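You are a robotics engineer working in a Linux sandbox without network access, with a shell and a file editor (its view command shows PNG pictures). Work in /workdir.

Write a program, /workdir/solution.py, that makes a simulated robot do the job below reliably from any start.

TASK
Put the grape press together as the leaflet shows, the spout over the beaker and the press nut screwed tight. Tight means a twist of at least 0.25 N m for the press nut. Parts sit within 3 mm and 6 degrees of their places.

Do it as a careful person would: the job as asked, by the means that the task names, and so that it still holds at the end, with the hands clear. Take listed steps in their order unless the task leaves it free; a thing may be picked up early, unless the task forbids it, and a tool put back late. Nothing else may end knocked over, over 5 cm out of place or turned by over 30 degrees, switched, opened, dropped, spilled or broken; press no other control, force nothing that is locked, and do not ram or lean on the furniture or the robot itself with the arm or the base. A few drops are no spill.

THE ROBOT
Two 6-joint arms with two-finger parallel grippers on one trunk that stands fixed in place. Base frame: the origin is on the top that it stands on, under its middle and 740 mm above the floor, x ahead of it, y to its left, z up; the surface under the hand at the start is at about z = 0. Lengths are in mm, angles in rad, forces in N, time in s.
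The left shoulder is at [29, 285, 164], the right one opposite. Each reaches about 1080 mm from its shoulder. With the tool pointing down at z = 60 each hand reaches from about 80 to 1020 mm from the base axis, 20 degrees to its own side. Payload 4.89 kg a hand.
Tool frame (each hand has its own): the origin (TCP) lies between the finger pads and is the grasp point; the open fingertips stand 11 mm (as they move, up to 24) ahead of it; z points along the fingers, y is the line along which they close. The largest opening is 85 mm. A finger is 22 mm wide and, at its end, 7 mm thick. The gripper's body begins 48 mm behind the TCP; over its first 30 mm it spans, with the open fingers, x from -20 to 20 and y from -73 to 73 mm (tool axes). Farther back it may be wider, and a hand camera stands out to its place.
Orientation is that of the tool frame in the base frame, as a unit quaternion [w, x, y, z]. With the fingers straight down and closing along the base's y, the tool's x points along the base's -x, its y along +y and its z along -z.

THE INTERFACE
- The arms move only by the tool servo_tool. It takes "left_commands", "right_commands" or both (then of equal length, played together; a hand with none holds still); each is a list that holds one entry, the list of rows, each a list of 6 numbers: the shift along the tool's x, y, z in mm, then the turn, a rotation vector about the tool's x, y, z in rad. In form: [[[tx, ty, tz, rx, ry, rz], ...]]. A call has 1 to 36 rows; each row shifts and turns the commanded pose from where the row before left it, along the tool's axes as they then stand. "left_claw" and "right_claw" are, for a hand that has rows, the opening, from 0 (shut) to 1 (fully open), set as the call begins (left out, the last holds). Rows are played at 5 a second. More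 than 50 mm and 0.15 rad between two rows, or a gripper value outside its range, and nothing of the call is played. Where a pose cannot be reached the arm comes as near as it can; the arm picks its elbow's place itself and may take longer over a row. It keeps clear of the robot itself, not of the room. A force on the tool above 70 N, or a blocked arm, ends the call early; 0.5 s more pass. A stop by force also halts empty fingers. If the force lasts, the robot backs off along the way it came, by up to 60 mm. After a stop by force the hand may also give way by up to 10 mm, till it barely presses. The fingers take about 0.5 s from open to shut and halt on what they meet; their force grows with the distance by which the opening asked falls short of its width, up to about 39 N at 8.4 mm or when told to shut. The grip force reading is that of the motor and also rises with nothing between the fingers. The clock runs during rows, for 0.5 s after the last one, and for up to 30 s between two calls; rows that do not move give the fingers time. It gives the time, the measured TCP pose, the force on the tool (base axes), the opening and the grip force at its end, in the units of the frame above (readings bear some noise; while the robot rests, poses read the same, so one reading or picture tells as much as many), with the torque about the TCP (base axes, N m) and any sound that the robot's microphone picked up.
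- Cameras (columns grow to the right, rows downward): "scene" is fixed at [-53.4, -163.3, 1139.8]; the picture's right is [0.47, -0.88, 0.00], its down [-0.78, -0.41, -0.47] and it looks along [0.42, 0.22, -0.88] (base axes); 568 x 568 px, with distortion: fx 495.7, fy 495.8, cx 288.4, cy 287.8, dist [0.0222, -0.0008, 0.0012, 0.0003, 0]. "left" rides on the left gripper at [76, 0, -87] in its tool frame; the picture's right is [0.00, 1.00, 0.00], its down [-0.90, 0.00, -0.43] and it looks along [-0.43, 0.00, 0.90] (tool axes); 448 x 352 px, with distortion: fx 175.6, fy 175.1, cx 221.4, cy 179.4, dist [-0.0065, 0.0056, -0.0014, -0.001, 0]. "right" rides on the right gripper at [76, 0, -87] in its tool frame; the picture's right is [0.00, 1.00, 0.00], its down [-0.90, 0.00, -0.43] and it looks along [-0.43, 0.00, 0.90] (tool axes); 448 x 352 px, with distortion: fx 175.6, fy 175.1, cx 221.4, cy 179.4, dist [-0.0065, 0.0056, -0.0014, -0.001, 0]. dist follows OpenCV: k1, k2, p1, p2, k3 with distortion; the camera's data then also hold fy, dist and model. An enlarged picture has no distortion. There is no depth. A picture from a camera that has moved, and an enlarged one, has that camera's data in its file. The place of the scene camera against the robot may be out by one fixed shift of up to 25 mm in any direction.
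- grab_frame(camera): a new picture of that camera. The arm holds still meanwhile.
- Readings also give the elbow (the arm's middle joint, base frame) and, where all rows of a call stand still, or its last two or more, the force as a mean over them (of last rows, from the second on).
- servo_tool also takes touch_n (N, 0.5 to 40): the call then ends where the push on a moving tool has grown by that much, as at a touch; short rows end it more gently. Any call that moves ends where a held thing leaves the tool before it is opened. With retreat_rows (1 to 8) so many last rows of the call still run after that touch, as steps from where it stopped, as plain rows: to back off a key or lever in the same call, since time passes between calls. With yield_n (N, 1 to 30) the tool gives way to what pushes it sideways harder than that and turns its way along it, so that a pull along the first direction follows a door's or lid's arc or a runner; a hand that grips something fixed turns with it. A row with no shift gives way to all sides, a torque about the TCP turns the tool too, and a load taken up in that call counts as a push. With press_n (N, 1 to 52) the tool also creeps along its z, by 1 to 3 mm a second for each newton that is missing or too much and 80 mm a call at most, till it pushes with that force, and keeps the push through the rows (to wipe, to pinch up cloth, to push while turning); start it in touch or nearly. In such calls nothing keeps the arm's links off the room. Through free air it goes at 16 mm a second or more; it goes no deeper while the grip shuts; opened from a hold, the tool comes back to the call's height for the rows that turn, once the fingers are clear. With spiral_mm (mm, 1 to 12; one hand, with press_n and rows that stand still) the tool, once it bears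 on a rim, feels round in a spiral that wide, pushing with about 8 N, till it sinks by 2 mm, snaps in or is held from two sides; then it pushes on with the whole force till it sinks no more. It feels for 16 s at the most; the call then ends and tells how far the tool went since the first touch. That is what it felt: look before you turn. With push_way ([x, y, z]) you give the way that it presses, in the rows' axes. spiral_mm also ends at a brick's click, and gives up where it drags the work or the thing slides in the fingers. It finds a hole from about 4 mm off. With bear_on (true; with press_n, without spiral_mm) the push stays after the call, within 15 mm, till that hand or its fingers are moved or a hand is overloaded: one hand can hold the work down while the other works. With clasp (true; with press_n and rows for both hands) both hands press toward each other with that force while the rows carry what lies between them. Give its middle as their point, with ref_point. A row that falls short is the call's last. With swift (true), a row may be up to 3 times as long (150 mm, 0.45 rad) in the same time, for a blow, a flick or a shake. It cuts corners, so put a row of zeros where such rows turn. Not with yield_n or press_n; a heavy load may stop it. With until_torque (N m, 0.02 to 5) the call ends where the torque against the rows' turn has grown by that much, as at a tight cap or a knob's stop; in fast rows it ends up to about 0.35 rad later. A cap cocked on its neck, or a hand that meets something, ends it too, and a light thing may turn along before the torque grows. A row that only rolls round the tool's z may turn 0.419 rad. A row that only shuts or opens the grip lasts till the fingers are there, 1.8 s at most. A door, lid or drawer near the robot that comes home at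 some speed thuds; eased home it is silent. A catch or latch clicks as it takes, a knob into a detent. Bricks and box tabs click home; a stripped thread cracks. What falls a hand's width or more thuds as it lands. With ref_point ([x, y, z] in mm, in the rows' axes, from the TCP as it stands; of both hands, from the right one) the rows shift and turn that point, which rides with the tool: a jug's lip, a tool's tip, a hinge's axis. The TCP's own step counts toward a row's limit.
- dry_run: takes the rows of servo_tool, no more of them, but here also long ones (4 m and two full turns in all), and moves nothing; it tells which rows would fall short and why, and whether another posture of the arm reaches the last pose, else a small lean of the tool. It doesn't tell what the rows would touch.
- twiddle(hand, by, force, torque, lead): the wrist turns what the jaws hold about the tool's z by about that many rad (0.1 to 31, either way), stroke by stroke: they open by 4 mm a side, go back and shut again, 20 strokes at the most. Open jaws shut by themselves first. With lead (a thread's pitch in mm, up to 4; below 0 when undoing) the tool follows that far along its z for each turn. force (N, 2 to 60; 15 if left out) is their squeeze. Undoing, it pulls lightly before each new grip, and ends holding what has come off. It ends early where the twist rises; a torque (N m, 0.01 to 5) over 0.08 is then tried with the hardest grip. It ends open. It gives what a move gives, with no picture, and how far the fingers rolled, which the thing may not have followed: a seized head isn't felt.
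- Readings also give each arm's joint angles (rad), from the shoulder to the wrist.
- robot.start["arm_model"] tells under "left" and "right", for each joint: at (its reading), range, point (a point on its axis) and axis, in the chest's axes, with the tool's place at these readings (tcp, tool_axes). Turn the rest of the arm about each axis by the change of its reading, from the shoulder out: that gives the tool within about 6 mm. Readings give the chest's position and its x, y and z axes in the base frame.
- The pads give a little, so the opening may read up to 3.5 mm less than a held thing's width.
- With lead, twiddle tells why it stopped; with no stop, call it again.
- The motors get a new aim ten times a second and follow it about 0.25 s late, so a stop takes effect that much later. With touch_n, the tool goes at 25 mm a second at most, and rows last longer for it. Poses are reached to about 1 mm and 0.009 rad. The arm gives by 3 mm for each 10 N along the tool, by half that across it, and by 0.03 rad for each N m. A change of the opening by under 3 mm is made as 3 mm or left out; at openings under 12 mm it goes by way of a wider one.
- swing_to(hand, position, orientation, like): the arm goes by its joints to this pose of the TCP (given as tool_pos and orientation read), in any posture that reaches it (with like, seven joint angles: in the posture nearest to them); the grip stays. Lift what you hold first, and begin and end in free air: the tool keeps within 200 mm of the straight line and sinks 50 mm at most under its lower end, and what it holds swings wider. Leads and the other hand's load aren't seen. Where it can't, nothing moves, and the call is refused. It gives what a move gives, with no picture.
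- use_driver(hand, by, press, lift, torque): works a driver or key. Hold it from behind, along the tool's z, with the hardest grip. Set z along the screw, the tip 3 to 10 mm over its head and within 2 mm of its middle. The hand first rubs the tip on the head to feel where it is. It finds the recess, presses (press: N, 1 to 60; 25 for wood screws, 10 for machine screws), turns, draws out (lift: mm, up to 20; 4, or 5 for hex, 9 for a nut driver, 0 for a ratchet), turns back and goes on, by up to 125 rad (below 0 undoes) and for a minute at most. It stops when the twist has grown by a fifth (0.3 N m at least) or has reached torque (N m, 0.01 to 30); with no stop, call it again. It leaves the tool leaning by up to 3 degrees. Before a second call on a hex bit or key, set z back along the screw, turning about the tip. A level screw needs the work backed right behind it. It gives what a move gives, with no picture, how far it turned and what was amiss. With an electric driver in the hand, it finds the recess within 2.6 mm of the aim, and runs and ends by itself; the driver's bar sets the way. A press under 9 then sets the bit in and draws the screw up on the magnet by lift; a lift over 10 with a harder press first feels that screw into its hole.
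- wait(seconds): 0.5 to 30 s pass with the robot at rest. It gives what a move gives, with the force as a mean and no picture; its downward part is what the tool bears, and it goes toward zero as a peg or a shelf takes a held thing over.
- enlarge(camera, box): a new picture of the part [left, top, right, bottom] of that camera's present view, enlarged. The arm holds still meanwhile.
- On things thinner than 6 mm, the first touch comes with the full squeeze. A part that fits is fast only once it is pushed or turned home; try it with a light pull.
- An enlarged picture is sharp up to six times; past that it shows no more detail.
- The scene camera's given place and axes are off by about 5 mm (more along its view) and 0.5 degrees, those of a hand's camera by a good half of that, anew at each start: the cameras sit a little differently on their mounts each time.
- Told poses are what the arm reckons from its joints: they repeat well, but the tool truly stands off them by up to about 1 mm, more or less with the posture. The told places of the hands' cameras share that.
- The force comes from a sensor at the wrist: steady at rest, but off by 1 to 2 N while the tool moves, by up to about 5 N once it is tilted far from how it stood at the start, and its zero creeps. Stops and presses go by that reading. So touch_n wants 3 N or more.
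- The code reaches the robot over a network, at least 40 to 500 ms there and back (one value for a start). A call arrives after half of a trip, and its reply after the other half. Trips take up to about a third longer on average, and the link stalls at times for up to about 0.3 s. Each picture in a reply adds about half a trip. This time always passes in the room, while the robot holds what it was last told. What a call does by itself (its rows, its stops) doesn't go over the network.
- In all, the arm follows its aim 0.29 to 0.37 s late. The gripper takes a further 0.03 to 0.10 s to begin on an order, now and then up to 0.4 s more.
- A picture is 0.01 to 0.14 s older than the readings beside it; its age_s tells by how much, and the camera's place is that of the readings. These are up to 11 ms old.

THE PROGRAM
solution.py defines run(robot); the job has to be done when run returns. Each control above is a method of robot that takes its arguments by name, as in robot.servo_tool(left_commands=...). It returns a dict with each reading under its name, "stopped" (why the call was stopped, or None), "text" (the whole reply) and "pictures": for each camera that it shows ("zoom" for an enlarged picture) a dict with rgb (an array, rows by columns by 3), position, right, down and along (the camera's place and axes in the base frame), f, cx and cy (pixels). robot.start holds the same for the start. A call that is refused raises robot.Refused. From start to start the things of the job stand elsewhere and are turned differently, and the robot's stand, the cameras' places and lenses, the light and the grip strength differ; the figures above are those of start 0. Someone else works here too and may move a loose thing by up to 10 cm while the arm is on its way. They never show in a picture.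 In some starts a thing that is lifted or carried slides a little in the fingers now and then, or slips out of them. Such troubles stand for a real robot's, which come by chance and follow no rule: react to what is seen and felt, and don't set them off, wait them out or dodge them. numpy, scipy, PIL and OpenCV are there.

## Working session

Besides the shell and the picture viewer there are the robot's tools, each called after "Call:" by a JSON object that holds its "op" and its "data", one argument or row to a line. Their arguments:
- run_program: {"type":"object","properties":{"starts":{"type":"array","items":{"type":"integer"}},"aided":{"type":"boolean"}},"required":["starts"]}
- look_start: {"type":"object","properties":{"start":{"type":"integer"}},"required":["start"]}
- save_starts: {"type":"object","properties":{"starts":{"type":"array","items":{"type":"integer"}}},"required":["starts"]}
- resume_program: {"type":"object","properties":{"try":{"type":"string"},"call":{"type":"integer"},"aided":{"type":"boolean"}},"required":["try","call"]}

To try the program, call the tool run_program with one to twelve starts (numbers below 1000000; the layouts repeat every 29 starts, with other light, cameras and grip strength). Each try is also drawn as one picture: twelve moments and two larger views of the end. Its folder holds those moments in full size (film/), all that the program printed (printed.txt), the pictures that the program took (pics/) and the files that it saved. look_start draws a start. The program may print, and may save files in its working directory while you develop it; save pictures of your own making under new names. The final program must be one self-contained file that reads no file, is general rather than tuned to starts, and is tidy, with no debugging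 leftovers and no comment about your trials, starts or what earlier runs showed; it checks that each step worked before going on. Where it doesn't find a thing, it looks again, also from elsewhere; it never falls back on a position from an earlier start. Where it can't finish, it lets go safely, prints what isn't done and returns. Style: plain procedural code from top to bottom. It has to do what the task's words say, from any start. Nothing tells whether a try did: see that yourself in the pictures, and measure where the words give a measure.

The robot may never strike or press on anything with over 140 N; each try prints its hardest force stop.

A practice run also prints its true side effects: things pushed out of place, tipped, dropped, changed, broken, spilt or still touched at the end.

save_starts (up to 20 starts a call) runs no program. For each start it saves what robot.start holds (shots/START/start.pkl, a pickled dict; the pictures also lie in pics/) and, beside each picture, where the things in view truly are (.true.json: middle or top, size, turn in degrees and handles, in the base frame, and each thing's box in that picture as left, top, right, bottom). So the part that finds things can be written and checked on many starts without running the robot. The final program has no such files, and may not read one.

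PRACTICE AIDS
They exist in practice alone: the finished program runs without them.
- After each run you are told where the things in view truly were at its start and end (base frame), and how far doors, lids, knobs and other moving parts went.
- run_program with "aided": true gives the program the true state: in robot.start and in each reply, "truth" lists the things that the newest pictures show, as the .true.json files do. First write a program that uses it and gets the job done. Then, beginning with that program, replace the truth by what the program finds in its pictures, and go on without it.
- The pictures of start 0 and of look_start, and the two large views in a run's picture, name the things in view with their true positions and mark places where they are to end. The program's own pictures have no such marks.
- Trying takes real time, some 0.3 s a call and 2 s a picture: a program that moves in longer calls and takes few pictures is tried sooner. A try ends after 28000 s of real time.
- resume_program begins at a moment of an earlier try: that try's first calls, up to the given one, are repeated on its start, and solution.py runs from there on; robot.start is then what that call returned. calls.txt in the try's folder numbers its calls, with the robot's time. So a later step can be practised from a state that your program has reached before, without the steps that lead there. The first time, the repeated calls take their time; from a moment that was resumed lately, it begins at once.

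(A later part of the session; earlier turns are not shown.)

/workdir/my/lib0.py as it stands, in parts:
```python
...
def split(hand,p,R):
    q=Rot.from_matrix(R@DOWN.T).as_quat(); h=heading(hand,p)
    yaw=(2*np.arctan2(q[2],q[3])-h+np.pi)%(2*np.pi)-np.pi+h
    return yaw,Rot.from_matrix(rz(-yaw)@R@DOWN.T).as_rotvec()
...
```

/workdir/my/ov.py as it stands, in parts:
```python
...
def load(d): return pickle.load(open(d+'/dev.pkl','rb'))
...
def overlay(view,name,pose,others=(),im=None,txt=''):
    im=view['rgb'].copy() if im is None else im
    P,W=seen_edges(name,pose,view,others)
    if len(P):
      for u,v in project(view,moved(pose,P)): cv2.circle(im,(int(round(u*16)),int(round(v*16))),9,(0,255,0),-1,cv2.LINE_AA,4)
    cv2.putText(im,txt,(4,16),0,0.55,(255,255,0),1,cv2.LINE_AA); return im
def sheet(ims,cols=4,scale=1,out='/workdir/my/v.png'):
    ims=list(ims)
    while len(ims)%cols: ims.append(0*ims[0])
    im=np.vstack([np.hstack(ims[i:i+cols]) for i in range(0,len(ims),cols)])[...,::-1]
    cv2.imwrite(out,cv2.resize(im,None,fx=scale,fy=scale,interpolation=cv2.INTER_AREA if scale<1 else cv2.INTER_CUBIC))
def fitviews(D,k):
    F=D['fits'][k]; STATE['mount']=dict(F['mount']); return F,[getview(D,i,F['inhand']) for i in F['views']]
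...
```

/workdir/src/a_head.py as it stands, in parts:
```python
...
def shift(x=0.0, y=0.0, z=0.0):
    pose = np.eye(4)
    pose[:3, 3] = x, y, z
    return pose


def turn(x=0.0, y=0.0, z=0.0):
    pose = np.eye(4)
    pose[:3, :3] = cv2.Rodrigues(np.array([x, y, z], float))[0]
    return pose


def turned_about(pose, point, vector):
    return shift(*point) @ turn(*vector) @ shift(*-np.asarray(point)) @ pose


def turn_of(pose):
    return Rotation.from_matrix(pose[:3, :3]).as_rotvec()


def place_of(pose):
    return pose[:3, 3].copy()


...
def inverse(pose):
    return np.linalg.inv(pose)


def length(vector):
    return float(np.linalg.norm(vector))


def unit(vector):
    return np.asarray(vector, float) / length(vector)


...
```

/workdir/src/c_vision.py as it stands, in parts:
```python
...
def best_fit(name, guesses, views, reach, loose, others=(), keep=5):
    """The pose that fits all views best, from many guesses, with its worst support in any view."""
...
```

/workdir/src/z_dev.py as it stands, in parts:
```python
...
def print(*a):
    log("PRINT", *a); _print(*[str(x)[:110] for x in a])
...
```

```bash
cd /workdir && cat > my/dbg1.py <<'E'
import sys,time
exec(open('/workdir/my/ov.py').read().split("if __name__")[0])
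D=load('/workdir/runs/031_start77'); F,vs=fitviews(D,94); held=F['guess']; tool=D['views'][115]['tool']; down=-tool[2,:3]
t=time.time(); sag=unit(np.cross(place_of(held),down))
G=[turned_about(shift(*(sl*down+[x,0,0]))@held,(0,0,18),s*sag+[0,w,0]) for sl in (0,4,8) for x in (-4,0,4) for w in np.arange(-.5,.51,.1) for s in (-.1,0,.1,.2,.3)]
p,s=best_fit('hoop',G,vs,0,(2,2,4,.1,.1,.03),keep=8); print(s,place_of(p)-place_of(held),np.degrees(turn_of(p@inverse(held))),time.time()-t, sag)
ims=[overlay(vs[0],'hoop',p)]
for st in (83,67,77,72):
  D=load(f'/workdir/runs/031_start{st}'); o=''
  for k,F in enumerate(D['fits']):
    if F['name']=='stave' and len(F['views'])==2:
        F,vs=fitviews(D,k); seat=F['guess']
        G=[seat@turn(x,y) for x in (0,-.025,.025,-.05,.05) for y in (0,-.02,.02)]
        p,s=best_fit('stave',G,vs,0,(0.9,0.9,2,.003,.003,.02),F['others'],keep=4); d=inverse(seat)@p
        o+=f"{F['score']:.2f}>{s:.2f}({length(place_of(d)):.1f}) "
  print(st,o)
sheet(ims,1,1)
E
python3 my/dbg1.py
```

```text
0.8200429186846349 [-3.2   0.   -9.17] [  2.38 -23.64  -3.22] 2.010631799697876 [ 0.87 -0.12  0.48]
83 0.73>0.73(0.9) 0.69>0.69(0.9) 0.39>0.62(0.7) 0.78>0.78(1.5) 0.76>0.76(1.0) 0.82>0.82(0.9) 0.65>0.65(2.3) 0.80>0.80(1.9) 0.60>0.59(2.5) 0.81>0.80(0.7) 0.15>0.20(4.4) 0.14>0.17(0.9) 0.16>0.20(3.4) 0.11>0.17(1.2) 0.19>0.21(3.2) 0.14>0.15(1.8) 
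67 0.73>0.73(2.0) 0.56>0.50(1.4) 0.68>0.67(1.4) 0.74>0.73(1.1) 0.72>0.72(1.5) 0.72>0.72(1.1) 0.19>0.16(1.4) 0.15>0.06(1.1) 0.68>0.54(2.2) 0.74>0.69(2.6) 0.77>0.72(2.4) 0.11>0.09(2.4) 0.08>0.10(3.2) 0.09>0.04(1.4) 0.06>0.08(3.2) 0.09>0.08(3.0) 0.09>0.11(2.1) 
77 0.45>0.65(0.4) 0.76>0.76(1.0) 0.70>0.71(0.9) 0.64>0.64(2.1) 0.50>0.50(1.8) 0.76>0.74(1.3) 0.53>0.56(1.5) 0.49>0.50(1.9) 0.69>0.68(0.6) 0.61>0.61(2.3) 0.77>0.77(0.3) 
72 0.70>0.70(0.8) 0.65>0.65(0.7) 0.64>0.64(0.3) 0.74>0.73(0.8) 0.79>0.79(0.7) 0.81>0.81(0.6) 0.79>0.79(1.0) 0.73>0.72(0.6) 0.79>0.79(0.6) 0.70>0.72(0.6) 
```

View /workdir/my/v.png

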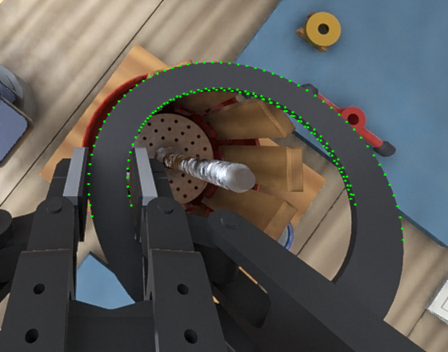

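```bash
cd /workdir && wc -l src/*.py && cat src/a_head.py src/b_motion.py
```

```text
  186 src/a_head.py
  222 src/b_motion.py
  361 src/c_vision.py
  214 src/d_look.py
  334 src/e_job.py
   88 src/z_dev.py
 1405 total
"""Puts the grape press together as its leaflet shows.

Order: beaker, juice pan, strainer disc, ten staves, top hoop, pressing plate,
two spacer blocks, thrust washer, press nut.

The hand cameras are first calibrated on the press stand. Each part is then found
by its colour, measured by fitting its edges, gripped, measured again in the
fingers, lowered until it is felt to sit, and checked in a new picture.

Lengths are in mm and angles in rad. Poses are 4 x 4 matrices in the base frame.
"""
import cv2
import numpy as np
from scipy.spatial.transform import Rotation

# The hands.
HANDS = ("left", "right")
DOWN = np.diag([-1.0, 1.0, -1.0, 1.0])
CAMERA_PLACE = np.array([76.0, 0.0, -87.0])
CAMERA_AXES = np.array([[0.0, 1.0, 0.0], [-0.9028, 0.0, -0.43], [-0.43, 0.0, 0.9028]]).T
FULL_OPENING = 85.0
WRIST_LENGTH, WRIST_STEP, WRIST_OFFSET = 242.0, 100.0, 127.0
STILL = [0.0] * 6
PARK = (600.0, 340.0, 440.0)
VIEW_HEIGHT, HOVER = 295.0, 50.0
PALM_LIMIT = 179.0
# The foot of each arm has a collar of this radius and top, under which a flat part can lie.
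COLLAR = (104.0, 80.0)

# Beyond this x stand the leaflet and other things, which are taken to be this high.
WORK_DEPTH, UNKNOWN_TOP = 440.0, 235.0
# The y at which a wall is taken to stand until the table's edge has been seen.
NEAREST_WALL = 560.0

# The stand: its frame is on the table under the spindle, the beaker's recess at -x.
MAT_TOP, BOARD_TOP, PLATFORM_TOP, SPINDLE_TOP = 14.0, 19.0, 73.0, 225.0
BOARD_MIDDLE = (-40.25, 0.0, BOARD_TOP)
RECESS_X, RECESS_FLOOR = -125.5, 16.0
SOCKET_RADIUS, SOCKET_FLOOR = 52.2, 78.5
SOCKET_ANGLES = np.radians(np.arange(0, 360, 36))
STAVE_SIZE, CHAMFER = np.array([26.0, 9.0, 100.0]), 1.5
SPOUT = [(x, y, 20) for x in (86, 92, 98, 103) for y in (-7, 0, 7)]
NUT_BAR = [(x, 0, 18) for x in (-53, -40, -27, 27, 40, 53)]
RACK_TOP = 32.0
RACK_PLACES = [(x, y) for y in (-27.5, 27.5) for x in (-112.0, -56.0, 0.0, 56.0, 112.0)]

# Outlines (radius, height) of the round parts, each standing on its foot.
OUTLINES = {
    "beaker": [(0, 0), (26, 3), (26, 42.5), (23.6, 42.5), (23.6, 3.8), (0, 3.8)],
    "pan": [(6.5, 0), (77.2, 0), (78.1, 24.5), (74.7, 24.7), (75, 4), (13, 4.5), (13, 8.6), (6.5, 8.7)],
    "strainer": [(6.7, 0), (42, 0), (42, 3), (12, 3), (12, 17), (6.7, 17)],
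    "hoop": [(61.4, 0.5), (64, 0.5), (64, 18), (47.3, 18), (47.6, 16), (58, 15)],
    "plate": [(6.7, 0), (42, 1.5), (42, 13.8), (22, 13.8), (16, 14), (16, 54.8), (6.7, 54.9)],
    "block": [(6.7, 0), (24.9, 1.5), (24.9, 20.4), (23.5, 22), (6.7, 22)],
    "washer": [(6.7, 0), (20, 1), (20, 4.9), (6.7, 4.9)],
    "nut": [(6.3, 0), (16, 0), (16, 3.5), (14, 3.5), (14, 23.7), (6.3, 23.7)],
    "stand": [(0, 67), (60, 67), (60, 73), (6, 73), (6, 221), (4, 225), (0, 225)],
}

# Colours as log(red / green), log(blue / green) and log(green), each with its spread,
# taken from the mean of the mat's and the table's.
COLOURS = {
    "mat": ((-0.19, 0.16, -0.07), (0.08, 0.08, 0.6)),
    "table": ((0.19, -0.16, 0.07), (0.06, 0.07, 0.6)),
    "red": ((1.0, -0.07, -0.8), (0.35, 0.15, 0.7)),
    "brass": ((0.33, -0.82, 0.15), (0.13, 0.2, 0.7)),
    "iron": ((0.06, 0.04, -0.65), (0.08, 0.08, 0.3)),
    "steel": ((0.08, 0.0, 0.4), (0.07, 0.07, 0.6)),
    "enamel": ((0.06, -0.01, 0.0), (0.07, 0.07, 0.6)),
    "blue": ((-0.1, 0.5, -0.4), (0.13, 0.25, 0.6)),
    "oak": ((0.36, -0.39, 0.0), (0.08, 0.09, 0.5)),
    "birch": ((0.26, -0.35, 0.35), (0.06, 0.08, 0.3)),
    "walnut": ((0.39, -0.19, -0.7), (0.1, 0.08, 0.35)),
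    "hole": ((0.1, 0.0, -2.0), (0.4, 0.4, 0.7)),
}

# How each thing looks from above: the score of a plain sighting, the height that it is sought at, and
# rings (colour, inner radius, outer radius, height) that have that colour or, with "not", lack it.
LOOKS = {
    "stand": (0.1, 73, [("iron", 15, 52, 73), ("oak", 72, 90, 19)]),
    "beaker": (0.08, 58, [("enamel", 0, 19, 58), ("blue", 21, 28, 58), ("not enamel", 45, 60, 30)]),
    "pan": (0.45, 30, [("red", 15, 72, 30), ("not red", 88, 100, 30)]),
    "strainer": (0.45, 25, [("steel", 16, 38, 17), ("not steel", 48, 58, 17), ("not steel", 0, 5, 31)]),
    "hoop": (0.4, 30, [("iron", 50, 62, 30), ("not iron", 0, 38, 20), ("not iron", 74, 84, 20)]),
    "plate": (0.35, 30, [("birch", 26, 39, 28), ("not birch", 0, 15, 40), ("not birch", 50, 60, 20)]),
    "block": (0.06, 32, [("walnut", 9, 21, 32), ("hole", 0, 6, 32), ("not walnut", 36, 46, 25)]),
    "washer": (0.25, 25, [("brass", 9, 17, 25), ("not brass", 25, 32, 25)]),
    "nut": (0.2, 36, [("red", 8, 14, 36), ("not red", 24, 40, 30), ("not red", 0, 4, 36)]),
}

# How each part is gripped: the point of its top that lies between the pads, its width there, how far
# the pads reach past that point, how much wider the fingers come and go, and the leans of the tool that suit it.
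GRIPS = {
    "beaker": ((0, 0, 46), 52.0, 26.0, (16, 10), (0.0, 0.3, -0.3)),
    "pan": ((0, 76.5, 25), 3.3, 17.5, (10, 9), (0.0,)),
    "strainer": ((0, 0, 17), 24.0, 7.7, (14, 8), (-0.7, 0.96)),
    "stave": ((0, 0, 100), 9.0, 11.0, (11, 5), (0.0,)),
    "hoop": ((0, 55, 18), 18.0, 11.0, (12, 7), (0.5, 0.65, 0.8, -0.5)),
    "plate": ((0, 0, 55), 32.0, 12.0, (14, 6), (0.0,)),
    "block": ((0, 0, 22), 50.0, 14.0, (14, 6), (0.0, 0.25, -0.25, 0.45, -0.45)),
    "washer": ((0, 0, 5), 40.0, 4.4, (14, 8), (0.0,)),
    "nut": ((0, 0, 24), 30.0, 14.0, (14, 10), (0.0,)),
}

# The radius and the height of each part.
SIZES = {"beaker": (27, 47), "pan": (106, 26), "strainer": (42, 17), "stave": (14, 100), "hoop": (64, 18),
         "plate": (42, 55), "block": (25, 22), "washer": (20, 5), "nut": (62, 24)}

# The heights of the parts' feet on the stand; that of the nut is where its thread takes.
SEAT_HEIGHTS = {"pan": 73.5, "strainer": 82.5, "hoop": 164.0, "plate": 100.0, "block": 155.0, "washer": 199.0,
                "nut": 215.0}
NUT_TIGHT_HEIGHT, NUT_TWIST = 203.5, 0.45

STEPS = [("stand", 0), ("beaker", 0), ("pan", 0), ("strainer", 0), *[("stave", k) for k in range(10)], ("hoop", 0),
         ("plate", 0), ("block", 0), ("block", 1), ("washer", 0), ("nut", 0)]

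STATE = {}


# ---------------------------------------------------------------- poses

def shift(x=0.0, y=0.0, z=0.0):
    pose = np.eye(4)
    pose[:3, 3] = x, y, z
    return pose


def turn(x=0.0, y=0.0, z=0.0):
    pose = np.eye(4)
    pose[:3, :3] = cv2.Rodrigues(np.array([x, y, z], float))[0]
    return pose


def turned_about(pose, point, vector):
    return shift(*point) @ turn(*vector) @ shift(*-np.asarray(point)) @ pose


def turn_of(pose):
    return Rotation.from_matrix(pose[:3, :3]).as_rotvec()


def place_of(pose):
    return pose[:3, 3].copy()


def moved(pose, points):
    return np.asarray(points, float) @ pose[:3, :3].T + pose[:3, 3]


def inverse(pose):
    return np.linalg.inv(pose)


def length(vector):
    return float(np.linalg.norm(vector))


def unit(vector):
    return np.asarray(vector, float) / length(vector)


def wrapped(angle):
    return (angle + np.pi) % (2 * np.pi) - np.pi


def heading_of(pose):
    return float(np.arctan2(pose[1, 0], pose[0, 0]))


def tilt_of(pose):
    return float(np.arccos(np.clip(pose[2, 2], -1, 1)))


def circle(radius, height, count):
    angles = (np.arange(count) + 0.5) * 2 * np.pi / count
    points = np.stack([radius * np.cos(angles), radius * np.sin(angles), np.full(count, float(height))], 1)
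    return points, np.stack([-np.sin(angles), np.cos(angles), np.zeros(count)], 1)


def segment(start, end, spacing=4.0):
    start, end = np.array(start, float), np.array(end, float)
    count = max(3, int(length(end - start) / spacing))
    points = start + np.outer((np.arange(count) + 0.5) / count, end - start)
    return points, np.tile((end - start) / length(end - start), (count, 1))


# ---------------------------------------------------------------- the arms

def tool_pose(hand):
    w, x, y, z = STATE["reply"][hand + "_orientation"]
    pose = shift(*STATE["reply"][hand + "_tool_pos"])
    pose[:3, :3] = Rotation.from_quat([x, y, z, w]).as_matrix()
    return pose


def opening_of(hand):
    return float(STATE["reply"][hand + "_gripper_width"])


def force_on(hand):
    return np.array(STATE["reply"][hand + "_wrist_force"], float)


def other_hand(hand):
    return "right" if hand == "left" else "left"


def side_of(hand):
    return 1.0 if hand == "left" else -1.0


def wrist_of(hand, place, pointing):
    """The middle of the wrist, the axis of its second joint, the end of the forearm and the arm's heading."""
    middle = place - WRIST_LENGTH * pointing
    offset = (middle - STATE["shoulder"][hand])[:2]
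    heading = np.arctan2(offset[1], offset[0]) + side_of(hand) * np.arcsin(min(1.0, WRIST_OFFSET / length(offset)))
    across = np.array([-np.sin(heading), np.cos(heading), 0.0])
    axis = unit(np.cross(pointing, across))
    return middle, axis, middle - WRIST_STEP * axis + side_of(hand) * WRIST_OFFSET * across, heading


def roll_of(hand, pose):
    """The angle of the last joint at this pose of the tool."""
    axis = wrist_of(hand, place_of(pose), pose[:3, 2])[1]
    return float(np.arctan2(-pose[:3, 0] @ np.cross(pose[:3, 2], axis), -pose[:3, 0] @ axis))


def tool_at(hand, place, pointing=(0.0, 0.0, -1.0), roll=0.0):
    pose, z = shift(*place), unit(pointing)
    axis = wrist_of(hand, place_of(pose), z)[1]
    x = -np.cos(roll) * axis - np.sin(roll) * np.cross(z, axis)
    pose[:3, :3] = np.stack([x, np.cross(z, x), z], 1)
    return pose


def strain(hand, pose):
    """0 where the arm is at ease; about 1 and more near its ends, folded up against itself or near the wall."""
    middle, _, forearm, heading = wrist_of(hand, place_of(pose), pose[:3, 2])
    span = forearm - STATE["shoulder"][hand]
    out = span[:2] @ [np.cos(heading), np.sin(heading)]
    leftmost = max(pose[1, 3] + 75, moved(pose, CAMERA_PLACE)[1] + 30, middle[1] + 65, forearm[1] + 65)
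    return max(0.0, (230 - length(span)) / 60, (length(span) - 760) / 45, (110 - out) / 70,
               (abs(roll_of(hand, pose)) - 2.5) / 0.35, 1.5 + (leftmost - STATE["wall"]) / 50)


def rows_through(hand, poses, step, swing=0.13):
    """Rows that lead from where the tool is through these poses, the last joint keeping within its range."""
    rows, here = [], tool_pose(hand)
    for there in poses:
        (place, pointing, roll), (new_place, new_pointing, new_roll) = (
            (place_of(pose), pose[:3, 2], roll_of(hand, pose)) for pose in (here, there))
        count = max(1, int(np.ceil(max(length(new_place - place) / step, abs(new_roll - roll) / swing))))
        while True:
            path = [here] + [tool_at(hand, place + s * (new_place - place), pointing + s * (new_pointing - pointing),
                                     roll + s * (new_roll - roll)) for s in np.arange(1, count + 1) / count]
            steps = [inverse(before) @ after for before, after in zip(path, path[1:])]
            if max(length(turn_of(each)) for each in steps) <= 1.1 * swing or count > 200:
                break
            count += 1 + count // 8
        rows += [[float(value) for value in (*place_of(each), *turn_of(each))] for each in steps]
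        here = there
    return rows


def play(hand, rows, opening=None, **options):
    """Plays rows; tells why they were stopped, or None."""
    if opening is not None:
        options[hand + "_claw"] = float(np.clip(opening / FULL_OPENING, 0, 1))
    for first in range(0, len(rows), 36):
        STATE["reply"] = STATE["robot"].servo_tool(**{hand + "_commands": [rows[first:first + 36]]}, **options)
        if STATE["reply"]["stopped"]:
            break
    return STATE["reply"]["stopped"]


def go(hand, *poses, step=40.0, opening=None):
    """Moves through free air. Where the arm falls short, it goes back the way it came."""
    way = [tool_pose(hand), *poses]
    stopped = play(hand, rows_through(hand, poses, step) + [STILL], opening)
    if stopped:
        raise RuntimeError(f"the {hand} hand was {stopped}")
    corners = np.array([place_of(pose) for pose in way])
    apart = np.linalg.norm(corners - place_of(tool_pose(hand)), axis=1)
    if apart[-1] > 8:
        stretch = np.argmin(apart[:-1] + apart[1:] - np.linalg.norm(np.diff(corners, axis=0), axis=1))
        play(hand, rows_through(hand, way[stretch::-1], step))
        raise RuntimeError(f"the {hand} hand cannot reach that far")


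def settle(hand, pose):
    """Moves to a pose close by, and corrects what is left over."""
    for _ in range(3):
        miss = inverse(tool_pose(hand)) @ pose
        if length(place_of(miss)) < 0.6 and length(turn_of(miss)) < 0.006:
            break
        go(hand, pose, step=15.0)


def feel(hand, pose, step, force):
    """Moves slowly toward a pose; tells whether something was touched on the way."""
    return play(hand, rows_through(hand, [pose], step), touch_n=force) is not None


def set_opening(hand, opening):
    play(hand, [STILL], opening)


def in_reach(hand, poses):
    for step in (50.0, 80.0, 130.0, 200.0, 400.0):
        rows = rows_through(hand, poses, step, step / 400)
        if len(rows) <= 36:
            break
    try:
        reply = STATE["robot"].dry_run(**{hand + "_commands": [rows]})
    except STATE["robot"].Refused:
        return False
    return "short" not in reply["text"]


# ---------------------------------------------------------------- keeping clear

def box_points(low, high):
    spans = [np.linspace(a, b, 2 + int((b - a) / 16)) for a, b in zip(low, high)]
    return np.stack(np.meshgrid(*spans), -1).reshape(-1, 3)


def gripper_points(opening):
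    """Points that fill the gripper and its camera, in the tool frame."""
    half, tip = opening / 2, fingertip(opening)
    finger = np.vstack([box_points((-11, half, -20), (11, half + 13, tip - 6)),
                        box_points((-11, half, tip - 1), (11, half + 7, tip)),
                        box_points((-19, half, -45), (19, min(73, half + 33), -22))])
    return np.vstack([finger, finger * [1, -1, 1], box_points((-20, -68, -80), (20, 68, -48)),
                      box_points((-55, -17, -118), (-30, 17, -80)), box_points((62, -24, -115), (97, 24, -82)),
                      *[circle(40, z, 10)[0] for z in (-100, -130, -160)]])


def gap(points, columns):
    """The least distance between points and upright columns (x, y, radius, top)."""
    columns = np.array(columns, float).reshape(-1, 4)
    beside = np.linalg.norm(points[:, None, :2] - columns[:, :2], axis=2) - columns[:, 2]
    return float(np.maximum(beside, points[:, 2:] - columns[:, 3]).min(initial=200.0))


def clearance(hand, pose, points, columns):
    middle, axis, forearm, _ = wrist_of(hand, place_of(pose), pose[:3, 2])
    wrist = np.array([middle, middle - WRIST_STEP * axis, forearm])
    return min(gap(moved(pose, points), columns), gap(wrist, columns) - 70)


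def stand_columns(hand):
    columns = [(0, 0, 7, SPINDLE_TOP + 3), (0, 0, 61, PLATFORM_TOP), (-88, 17, 4, 94), (-88, -17, 4, 94),
               (0, 0, 115, BOARD_TOP), (-90, 0, 115, BOARD_TOP)]
    built = {"beaker": [(RECESS_X, 0, 27, 63)], "pan": [(0, 0, 80, 99), (-92, 0, 19, 99)],
             "stave": [(0, 0, 65, 183)], "nut": [(0, 0, 62, 250)]}
    columns += [column for name, _ in STATE["fitted"] for column in built.get(name, [])]
    return [(*moved(STATE["stand"][hand], [x, y, 0])[:2], radius, top) for x, y, radius, top in set(columns)]


def loose_columns(without=(np.inf, np.inf)):
    """The parts that lie about and the rack, but for whatever stands at this point."""
    columns = []
    for _, name, pose in STATE["loose"]:
        if length(pose[:2, 3] - without[:2]) > 22:
            columns += [(*pose[:2, 3], radius + 3, MAT_TOP + height + 8) for radius, height in OUTLINES[name]]
            limbs = {"pan": SPOUT, "nut": NUT_BAR}.get(name, [])
            columns += [(*moved(pose, limb)[:2], 12, MAT_TOP + 30) for limb in limbs]
    if STATE["rack"] is not None:
        columns += [(*moved(STATE["rack"], [x, y, 0])[:2], 16, RACK_TOP) for x in range(-128, 129, 16) for y in (-27, 27)]
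    return columns + [(*stave[:2, 3], 14, MAT_TOP + STAVE_SIZE[2]) for stave in STATE["staves"]
                      if length(stave[:2, 3] - without[:2]) > 22]


def route(hand, start, end, hang):
    """Poses that lead over the things on the table; hang is how far hand and load reach below the TCP."""
    begin, finish = place_of(start), place_of(end)
    shares = np.linspace(0, 1, 2 + int(length((finish - begin)[:2]) / 25))
    line = begin + np.outer(shares, finish - begin)
    columns = np.array(stand_columns(hand) + loose_columns() if hand in STATE["stand"] else [(0, 0, 2000, 280)])
    near = np.linalg.norm(line[:, None, :2] - columns[:, :2], axis=2) < columns[:, 2] + 125
    tops = np.maximum((near * columns[:, 3]).max(1), np.where(line[:, 0] > WORK_DEPTH, UNKNOWN_TOP, 80.0))
    heights = tops + hang + 20
    heights[0], heights[-1] = max(heights[0], begin[2]), max(heights[-1], finish[2])
    hull = []
    for index in range(len(line)):
        while len(hull) > 1 and heights[hull[-1]] <= np.interp(shares[hull[-1]], shares[[hull[-2], index]],
                                                               heights[[hull[-2], index]]) + 1:
            hull.pop()
        hull.append(index)
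    rolls = roll_of(hand, start), roll_of(hand, end)
    return [tool_at(hand, (*line[i, :2], heights[i]), start[:3, 2] + shares[i] * (end[:3, 2] - start[:3, 2]),
                    rolls[0] + shares[i] * (rolls[1] - rolls[0])) for i in hull] + [end]


def travel(hand, end, hang=30.0, opening=None):
    """Goes up, across and down, with a halt before and after the way across."""
    poses = route(hand, tool_pose(hand), end, hang)
    for leg in (poses[:1], poses[1:-1], poses[-1:]):
        if len(leg) > 1 or np.abs(leg[0] - tool_pose(hand))[:3].dot([300, 300, 300, 1]).max() > 4:
            go(hand, *leg, opening=opening)


def park(hand):
    place = (PARK[0], side_of(hand) * PARK[1], PARK[2])
    if length(place_of(tool_pose(hand)) - place) > 10:
        travel(hand, tool_at(hand, place), opening=FULL_OPENING)
```

```bash
cd /workdir && cat src/c_vision.py
```

```text
# ---------------------------------------------------------------- pictures

def camera_pose(hand, tool):
    mount = STATE["mount"][hand]
    pose = tool @ shift(*(CAMERA_PLACE + mount[:3])) @ turn(*mount[3:])
    pose[:3, :3] = pose[:3, :3] @ CAMERA_AXES
    return pose


def project(view, points):
    seen = moved(inverse(camera_pose(view["hand"], view["tool"])), points)
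    return view["centre"] + view["f"] * seen[..., :2] / np.maximum(seen[..., 2:], 1.0)


def sample(image, pixels):
    flat = pixels.reshape(-1, pixels.shape[-2], 2).astype(np.float32)
    values = cv2.remap(image, flat, None, cv2.INTER_LINEAR, borderMode=cv2.BORDER_CONSTANT)
    return values.reshape(*pixels.shape[:-1], -1)


def make_view(hand, picture, tool, opening):
    """A picture with what is needed to match edges in it."""
    raw = picture["rgb"].astype(np.float32)
    smooth = cv2.GaussianBlur(raw, (0, 0), 1.0)
    across = cv2.Sobel(smooth, cv2.CV_32F, 1, 0) / 8
    down = cv2.Sobel(smooth, cv2.CV_32F, 0, 1) / 8
    xx, yy, xy = (across * across).sum(2), (down * down).sum(2), (across * down).sum(2)
    grain = max(0.5, float(np.sqrt(np.percentile(xx + yy, 35))))
    floor = (1.5 * grain + 0.012 * smooth.mean(2)) ** 2 * 2
    ways = np.dstack([xx - yy, 2 * xy]) / (xx + yy + floor)[..., None]
    return {"hand": hand, "tool": tool, "opening": opening, "image": smooth, "ways": ways, "grain": grain,
            "f": picture["f"], "centre": np.array([picture["cx"], picture["cy"]])}


# ---------------------------------------------------------------- shapes

def rectangle(x, y, height):
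    """The sides of a level rectangle with these half lengths, as pairs of corners."""
    corners = [(x, y, height), (-x, y, height), (-x, -y, height), (x, -y, height)]
    return list(zip(corners, corners[1:] + corners[:1]))


def stave_lines(foot):
    """The edges of a stave from this height up, as pairs of corners."""
    x, y, z = STAVE_SIZE * [0.5, 0.5, 1]
    lines = rectangle(x, y, z - CHAMFER) + rectangle(x - CHAMFER, y - CHAMFER, z) + rectangle(x, y, foot)
    return lines + [(corner, (*corner[:2], z - CHAMFER)) for corner, _ in rectangle(x, y, foot)]


def make_shape(name):
    """Edge points with their directions, and the solids that can hide them."""
    edges, boxes, walls, tubes, section = [], [], [], [], None
    if name in OUTLINES:
        outline = OUTLINES[name]
        edges = [circle(r, z, int(np.clip(1.6 * r, 24, 90))) for r, z in outline if r > 0]
        section = np.zeros((4 * 240, 4 * 90), np.uint8)
        cv2.fillPoly(section, [np.round(4 * np.array(outline)).astype(np.int32)], 1)
        section = cv2.erode(section, np.ones((3, 3), np.uint8))
        walls = [(ra, za, zb) for (ra, za), (rb, zb) in zip(outline, outline[1:]) if ra == rb and 8 < zb - za < 100]
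    if name == "pan":
        edges = [(p[p[:, 0] < 73], t[p[:, 0] < 73]) for p, t in edges]
        edges += [segment((80, y, 23.5), (105, y, 23.5), 2.0) for y in (-12, -9, 9, 12)]
        ends = [segment((r, y, 19.5), (r + 2.5, y, 19.5)) for r in (44.4, 57.5) for y in (-8, 8)]
        edges += [(moved(turn(z=angle), p), moved(turn(z=angle), t)) for angle in SOCKET_ANGLES for p, t in ends]
    if name == "nut":
        tubes = [(*segment((17 * way, 0, 15.6), (44 * way, 0, 15.6), 2.0), 5.0) for way in (-1, 1)]
    if name == "beaker":
        edges = [edges[0], edges[-1]]
        tubes = [(*circle(24.8, 44.7, 60), 1.7)]
    if name == "stand":
        edges += [segment(np.add(a, BOARD_MIDDLE), np.add(b, BOARD_MIDDLE), 6.0) for a, b in rectangle(135.25, 95, 0)]
        points, ways = circle(27.1, BOARD_TOP, 40)
        edges.append((points + [RECESS_X, 0, 0], ways))
    stave = [(np.array([0, 0, 50.0]), STAVE_SIZE / 2 - inset) for inset in ((0.2, 0.2, 1.7), (1.7, 1.7, 0.2))]
    bar_top = RACK_TOP - MAT_TOP
    if name == "stave":
        edges = [segment(a, b, 3.0 if a[2] != b[2] else 1.5 if a[1] == b[1] else 0.6) for a, b in stave_lines(CHAMFER)]
        boxes = stave
    if name in ("bars", "rack"):
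        edges = [segment((-135, y, bar_top), (135, y, bar_top), 8.0) for y in (-39, -16, 16, 39)]
        boxes = [(np.array([0, y, 0]), np.array([140, 11.3, bar_top - 0.3])) for y in (-27.5, 27.5)]
    if name == "rack":
        for x, y in RACK_PLACES:
            edges += [segment(np.add(a, [x, y, 0]), np.add(b, [x, y, 0]), 4.0 if a[2] > 50 else 14.0)
                      for a, b in stave_lines(bar_top) if a[2] < STAVE_SIZE[2]]
            boxes.append((stave[0][0] + [x, y, 0], stave[0][1]))
    return {"points": np.vstack([e[0] for e in edges]), "ways": np.vstack([e[1] for e in edges]),
            "boxes": boxes, "walls": walls, "tubes": tubes, "section": section}


SHAPES = {name: make_shape(name) for name in [*OUTLINES, "stave", "bars", "rack"]}


def inside(name, points):
    shape = SHAPES[name]
    found = np.zeros(points.shape[:-1], bool)
    if shape["section"] is not None:
        rows, columns = shape["section"].shape
        column = np.minimum(np.round(4 * np.hypot(points[..., 0], points[..., 1])), columns - 1).astype(int)
        row = np.clip(np.round(4 * points[..., 2]), -1, rows - 1).astype(int)
        found |= shape["section"][row, column] > 0
    for middle, half in shape["boxes"]:
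        found |= (np.abs(points - middle) < half).all(-1)
    return found


def fingertip(opening):
    """How far the fingertips stand ahead of the TCP."""
    return float(np.interp(opening, [0, 26, 38, 51, 68, 85], [24, 24, 23, 21, 17, 11]))


def inside_gripper(points, opening):
    x, y, z = np.abs(points[..., 0]), np.abs(points[..., 1]) - opening / 2, points[..., 2] - fingertip(opening)
    pads = (x < 12) & (y > -0.3) & (y < 14) & (z < 1) & (z > -45)
    links = (x < 20) & (y > np.minimum(3, z + 52)) & (y < 60) & (z < -33)
    return pads | links


def seen_edges(name, pose, view, others=()):
    """Those edge points of a thing that the camera can see, in the thing's frame."""
    shape = SHAPES[name]
    eye = moved(inverse(pose), place_of(camera_pose(view["hand"], view["tool"])))
    edges = [(shape["points"], shape["ways"])]
    for radius, low, high in shape["walls"]:
        if length(eye[:2]) > 1.3 * radius:
            for side in (-1, 1):
                angle = np.arctan2(eye[1], eye[0]) + side * np.arccos(radius / length(eye[:2]))
                x, y = radius * np.cos(angle), radius * np.sin(angle)
                edges.append(segment((x, y, low), (x, y, high), 2.5))
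    for points, ways, radius in shape["tubes"]:
        aside = np.cross(eye - points, ways)
        edges += [(points + side * aside / np.linalg.norm(aside, axis=1, keepdims=True), ways) for side in (-radius, radius)]
    points, ways = np.vstack([e[0] for e in edges]), np.vstack([e[1] for e in edges])
    pixels = project(view, moved(pose, points))
    rows, columns = view["image"].shape[:2]
    keep = (pixels > 3).all(1) & (pixels[:, 0] < columns - 4) & (pixels[:, 1] < rows - 4)
    points, ways = points[keep], ways[keep]
    sight = eye - points
    far = np.linalg.norm(sight, axis=1, keepdims=True)
    steps = np.minimum(np.r_[0.7:20:1.0, 20:170:2.5], far)
    rays = points[:, None] + steps[..., None] * (sight / far)[:, None]
    hidden = inside(name, rays).any(1)
    for other, where in others:
        hidden |= inside(other, moved(inverse(where) @ pose, rays[:, 2:])).any(1)
    near_hand = eye - np.minimum(np.r_[40:150:3.0], far)[..., None] * (sight / far)[:, None]
    hidden |= inside_gripper(moved(inverse(view["tool"]) @ pose, near_hand), view["opening"]).any(1)
    return points[~hidden], ways[~hidden]


def edge_pixels(view, pose, points, ways):
    """Where edge points fall in the picture, and the edges' normals there."""
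    pixels = project(view, moved(pose, points))
    along = project(view, moved(pose, points + 0.2 * ways)) - pixels
    along /= np.maximum(np.linalg.norm(along, axis=1, keepdims=True), 1e-9)
    return pixels, np.stack([along[:, 1], -along[:, 0]], 1)


# ---------------------------------------------------------------- fitting

def nearest_edges(view, pixels, normals, reach):
    """The offset of the likeliest picture edge along each normal, and whether there is one."""
    steps = np.arange(-reach - 1.0, reach + 1.01, 0.5)
    along = np.stack([-normals[:, 1], normals[:, 0]], 1)
    lines = pixels[:, None] + steps[:, None] * normals[:, None]
    rows, columns = view["image"].shape[:2]
    profile = sum(sample(view["image"], np.clip(lines + side * along[:, None], 0, [columns - 1, rows - 1]))
                  for side in (-2.0, 0.0, 2.0)) / 3
    slope = np.linalg.norm(profile[:, 2:] - profile[:, :-2], axis=2)
    steps = steps[2:-2]
    before, here, after = slope[:, :-2], slope[:, 1:-1], slope[:, 2:]
    peaks = (here >= before) & (here >= after) & (here > 1.8 * view["grain"])
    best = np.argmax(peaks * np.sqrt(here) * np.exp(-(steps / reach) ** 2), 1)
    pick = np.arange(len(best)), best
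    bend = np.minimum(before[pick] - 2 * here[pick] + after[pick], -1e-6)
    return steps[best] + np.clip(0.25 * (before[pick] - after[pick]) / bend, -0.5, 0.5), peaks[pick]


def support(name, pose, view, others=()):
    """How well the thing's edges lie on edges of the picture: about 0 (not at all) to 1."""
    points, ways = seen_edges(name, pose, view, others)
    if len(points) < 15:
        return 0.0
    pixels, normals = edge_pixels(view, pose, points, ways)
    offsets, found = nearest_edges(view, pixels, normals, 3)
    doubled = np.stack([normals[:, 0] ** 2 - normals[:, 1] ** 2, 2 * normals[:, 0] * normals[:, 1]], 1)
    agree = (sample(view["ways"], pixels[None])[0] * doubled).sum(1)
    return float(np.mean(found * np.exp(-(offsets / 2.0) ** 2) * np.clip(2 * agree, 0, 1)))


def refine(name, pose, views, loose, reaches=(8, 5, 3, 3), others=(), calibrate=False):
    """Draws a pose onto the pictures' edges. loose tells how far each of its six freedoms may go.

    With calibrate, the camera's place on its mount is solved for as well.
    """
    first, hand = pose, views[0]["hand"]
    pivot = GRIPS[name][0] if name == "stave" else (0, 0, 0)
    stiffness = 1 / np.r_[loose, [6, 6, 6, 0.01, 0.01, 0.01] if calibrate else [1e-6] * 6] ** 2
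    for reach in reaches:
        matches = []
        for view in views:
            points, ways = seen_edges(name, pose, view, others)
            if len(points) >= 10:
                pixels, normals = edge_pixels(view, pose, points, ways)
                offsets, found = nearest_edges(view, pixels, normals, reach)
                matches.append((view, points[found], normals[found], (pixels + offsets[:, None] * normals)[found]))
        for _ in range(4 if matches else 0):
            slopes, misses = [], []
            for view, points, normals, targets in matches:
                camera, world = camera_pose(hand, view["tool"]), moved(pose, points)
                seen = moved(inverse(camera), world)
                pull = np.c_[normals, -(normals * seen[:, :2]).sum(1) / seen[:, 2]] @ camera[:3, :3].T
                pull *= view["f"] / seen[:, 2:]
                axes = view["tool"][:3, :3]
                slopes.append(np.c_[pull, np.cross(world - moved(pose, pivot), pull),
                                    -pull @ axes, -np.cross(world - place_of(camera), pull) @ axes])
                misses.append(((project(view, world) - targets) * normals).sum(1))
            slopes, misses = np.vstack(slopes), np.concatenate(misses)
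            weights = 0.3 / (1 + (misses / (0.3 * reach)) ** 2)
            drift = np.r_[moved(pose, pivot) - moved(first, pivot), turn_of(pose @ inverse(first)),
                          STATE["mount"][hand] * calibrate]
            step = -np.linalg.solve(slopes.T @ (slopes * weights[:, None]) + np.diag(stiffness),
                                    slopes.T @ (weights * misses) + stiffness * drift)
            pose = shift(*step[:3]) @ turned_about(pose, moved(pose, pivot), step[3:6])
            if calibrate:
                STATE["mount"][hand] = STATE["mount"][hand] + step[6:]
    return pose


def slide_to_fit(name, guesses, view, reach, others=()):
    """Slides each guessed pose across the picture by up to reach; gives (score, pose), the best first."""
    eye = camera_pose(view["hand"], view["tool"])
    ways_map = cv2.GaussianBlur(view["ways"], (0, 0), 2.0)
    results = []
    for pose in guesses:
        points, ways = seen_edges(name, pose, view, others)
        if len(points) < 15:
            continue
        points, ways = points[::1 + len(points) // 200], ways[::1 + len(points) // 200]
        pixels, normals = edge_pixels(view, pose, points, ways)
        middle = moved(pose, points.mean(0))
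        scale = view["f"] / max(moved(inverse(eye), middle)[2], 1.0)
        span = np.arange(-round(reach * scale / 3), round(reach * scale / 3) + 1) * 3.0
        slides = np.stack(np.meshgrid(span, span), -1).reshape(-1, 2)
        doubled = np.stack([normals[:, 0] ** 2 - normals[:, 1] ** 2, 2 * normals[:, 0] * normals[:, 1]], 1)
        scores = (sample(ways_map, pixels + slides[:, None]) * doubled).sum(2).mean(1)
        best = int(np.argmax(scores))
        step, sight = eye[:3, :2] @ slides[best] / scale, middle - place_of(eye)
        if abs(sight[2]) > 0.5 * length(sight):
            step -= sight * step[2] / sight[2]
        results.append((float(scores[best]), shift(*step) @ pose))
    return sorted(results, key=lambda result: -result[0])


def best_fit(name, guesses, views, reach, loose, others=(), keep=5):
    """The pose that fits all views best, from many guesses, with its worst support in any view."""
    def rated(pose):
        supports = [support(name, pose, view, others) for view in views]
        return np.mean(supports), min(supports), pose

    fits = []
    for _, pose in slide_to_fit(name, guesses, views[0], reach, others)[:keep]:
        pose = refine(name, pose, views[:1], loose, (10, 6, 4), others)
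        fits.append(rated(refine(name, pose, views, loose, (8, 5, 3, 3) if views[1:] else (3, 3), others)))
    if not fits:
        return guesses[0], 0.0
    # Rims and chamfers show as close pairs of lines, so the neighbours of the best fit are tried too.
    pose = max(fits, key=lambda fit: fit[0])[2]
    for x, y in ((2, 0), (-2, 0), (0, 2), (0, -2)):
        if loose[0 if x else 1] >= 1:
            fits.append(rated(refine(name, shift(x, y) @ pose, views, loose, (4, 3, 3), others)))
    _, worst, pose = max(fits, key=lambda fit: fit[0])
    return pose, worst


# ---------------------------------------------------------------- finding by colour

def colour_features(view):
    """The picture in the terms of COLOURS; the camera's colour cast is kept from its first picture."""
    logs = np.log(view["image"] + 4)
    features = np.dstack([logs[..., 0] - logs[..., 1], logs[..., 2] - logs[..., 1], logs[..., 1]])
    if view["hand"] not in STATE["cast"]:
        blueness = features[..., 1] - features[..., 0]
        mat = features[blueness > np.percentile(blueness, 98) - 0.15]
        STATE["cast"][view["hand"]] = np.median(mat[:, :2], 0) - COLOURS["mat"][0][:2]
    features[..., :2] -= STATE["cast"][view["hand"]]
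    ground = np.zeros(features.shape[:2], bool)
    for colour in ("mat", "table", "oak"):
        ground |= np.abs(features[..., :2] - COLOURS[colour][0][:2]).max(2) < 0.08
    features[..., 2] -= np.median(features[..., 2][ground] if ground.mean() > 0.05 else features[..., 2])
    return features


def likeness(features, colour):
    middle, spread = COLOURS[colour]
    return np.exp(-0.5 * (((features - middle) / spread) ** 2).sum(-1)).astype(np.float32)


def plan_grid(view, cell=2.0):
    """The x and y of a square grid on the table under the camera."""
    x, y, z = place_of(camera_pose(view["hand"], view["tool"]))
    span = np.arange(-0.85 * z, 0.85 * z, cell)
    return np.stack(np.meshgrid(x + span, y + span, indexing="ij"), -1)


def plan_of(view, image, grid, height):
    """An image of the view laid out on the grid at this height, with the gripper blanked."""
    pixels = project(view, np.dstack([grid, np.full(grid.shape[:2], float(height))]))
    ahead = pixels[..., 1] < view["centre"][1] + 0.14 * view["f"]
    return sample(image, pixels)[..., 0] * ahead


def all_but(view, bodies):
    """A mask of the picture that is 0 over these convex bodies, each given by points."""
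    mask = np.ones(view["image"].shape[:2], np.float32)
    for points in bodies:
        cv2.fillConvexPoly(mask, cv2.convexHull(np.clip(project(view, points), -9999, 9999).astype(np.int32)), 0.0)
    return mask


def spots(name, view, bodies=(), count=3):
    """The likeliest places of a thing in a picture from above, as (score, point); over 1 is a plain sighting."""
    plain, height, rings = LOOKS[name]
    features, grid = colour_features(view), plan_grid(view)
    score = plan_of(view, all_but(view, bodies), grid, height)
    for colour, inner, outer, level in rings:
        radii = 2.0 * np.hypot(*np.mgrid[-outer // 2:outer // 2 + 1, -outer // 2:outer // 2 + 1])
        ring = ((radii >= inner) & (radii <= outer)).astype(np.float32)
        plan = plan_of(view, likeness(features, colour.split()[-1]), grid, level)
        share = np.clip(cv2.filter2D(plan, -1, ring / ring.sum()), 0, 1)
        score *= (1 - share) ** 2 if colour.startswith("not") else share
    found = []
    for _ in range(count):
        best = np.unravel_index(np.argmax(score), score.shape)
        found.append((float(score[best]) / plain, np.r_[grid[best], height]))
        score[np.linalg.norm(grid - grid[best], axis=2) < 40] = 0
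    return found


def red_way(view, pose, angles, points):
    """The one of these turns of a pose about its axis that puts the points on the most red."""
    red = likeness(colour_features(view), "red")
    poses = [pose @ turn(z=angle) for angle in angles]
    return max(poses, key=lambda each: sample(red, project(view, moved(each, points))[None]).mean())


def rack_guesses(view, bodies):
    """Poses of the rack near the long strip of oak that a picture from above shows."""
    grid = plan_grid(view, 5.0)
    plan = plan_of(view, likeness(colour_features(view), "oak") * all_but(view, bodies), grid, 55.0)
    x, y = 5.0 * np.mgrid[-36:37, -36:37]
    best = []
    for angle in np.radians(np.arange(0, 180, 5)):
        along, across = np.abs(x * np.cos(angle) + y * np.sin(angle)), np.abs(y * np.cos(angle) - x * np.sin(angle))
        strip = (along < 140) & (across < 42)
        border = (along < 165) & (across < 85) & ((along > 145) | (across > 60))
        score = cv2.filter2D(plan, -1, strip / strip.sum() - 2 * border / border.sum(), borderType=cv2.BORDER_CONSTANT)
        best.append((score.max(), angle, grid[np.unravel_index(np.argmax(score), score.shape)]))
    _, angle, place = max(best, key=lambda each: each[0])
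    return [shift(*place, MAT_TOP) @ turn(z=angle + twist) for twist in np.radians(np.arange(-8, 9, 2))]
```

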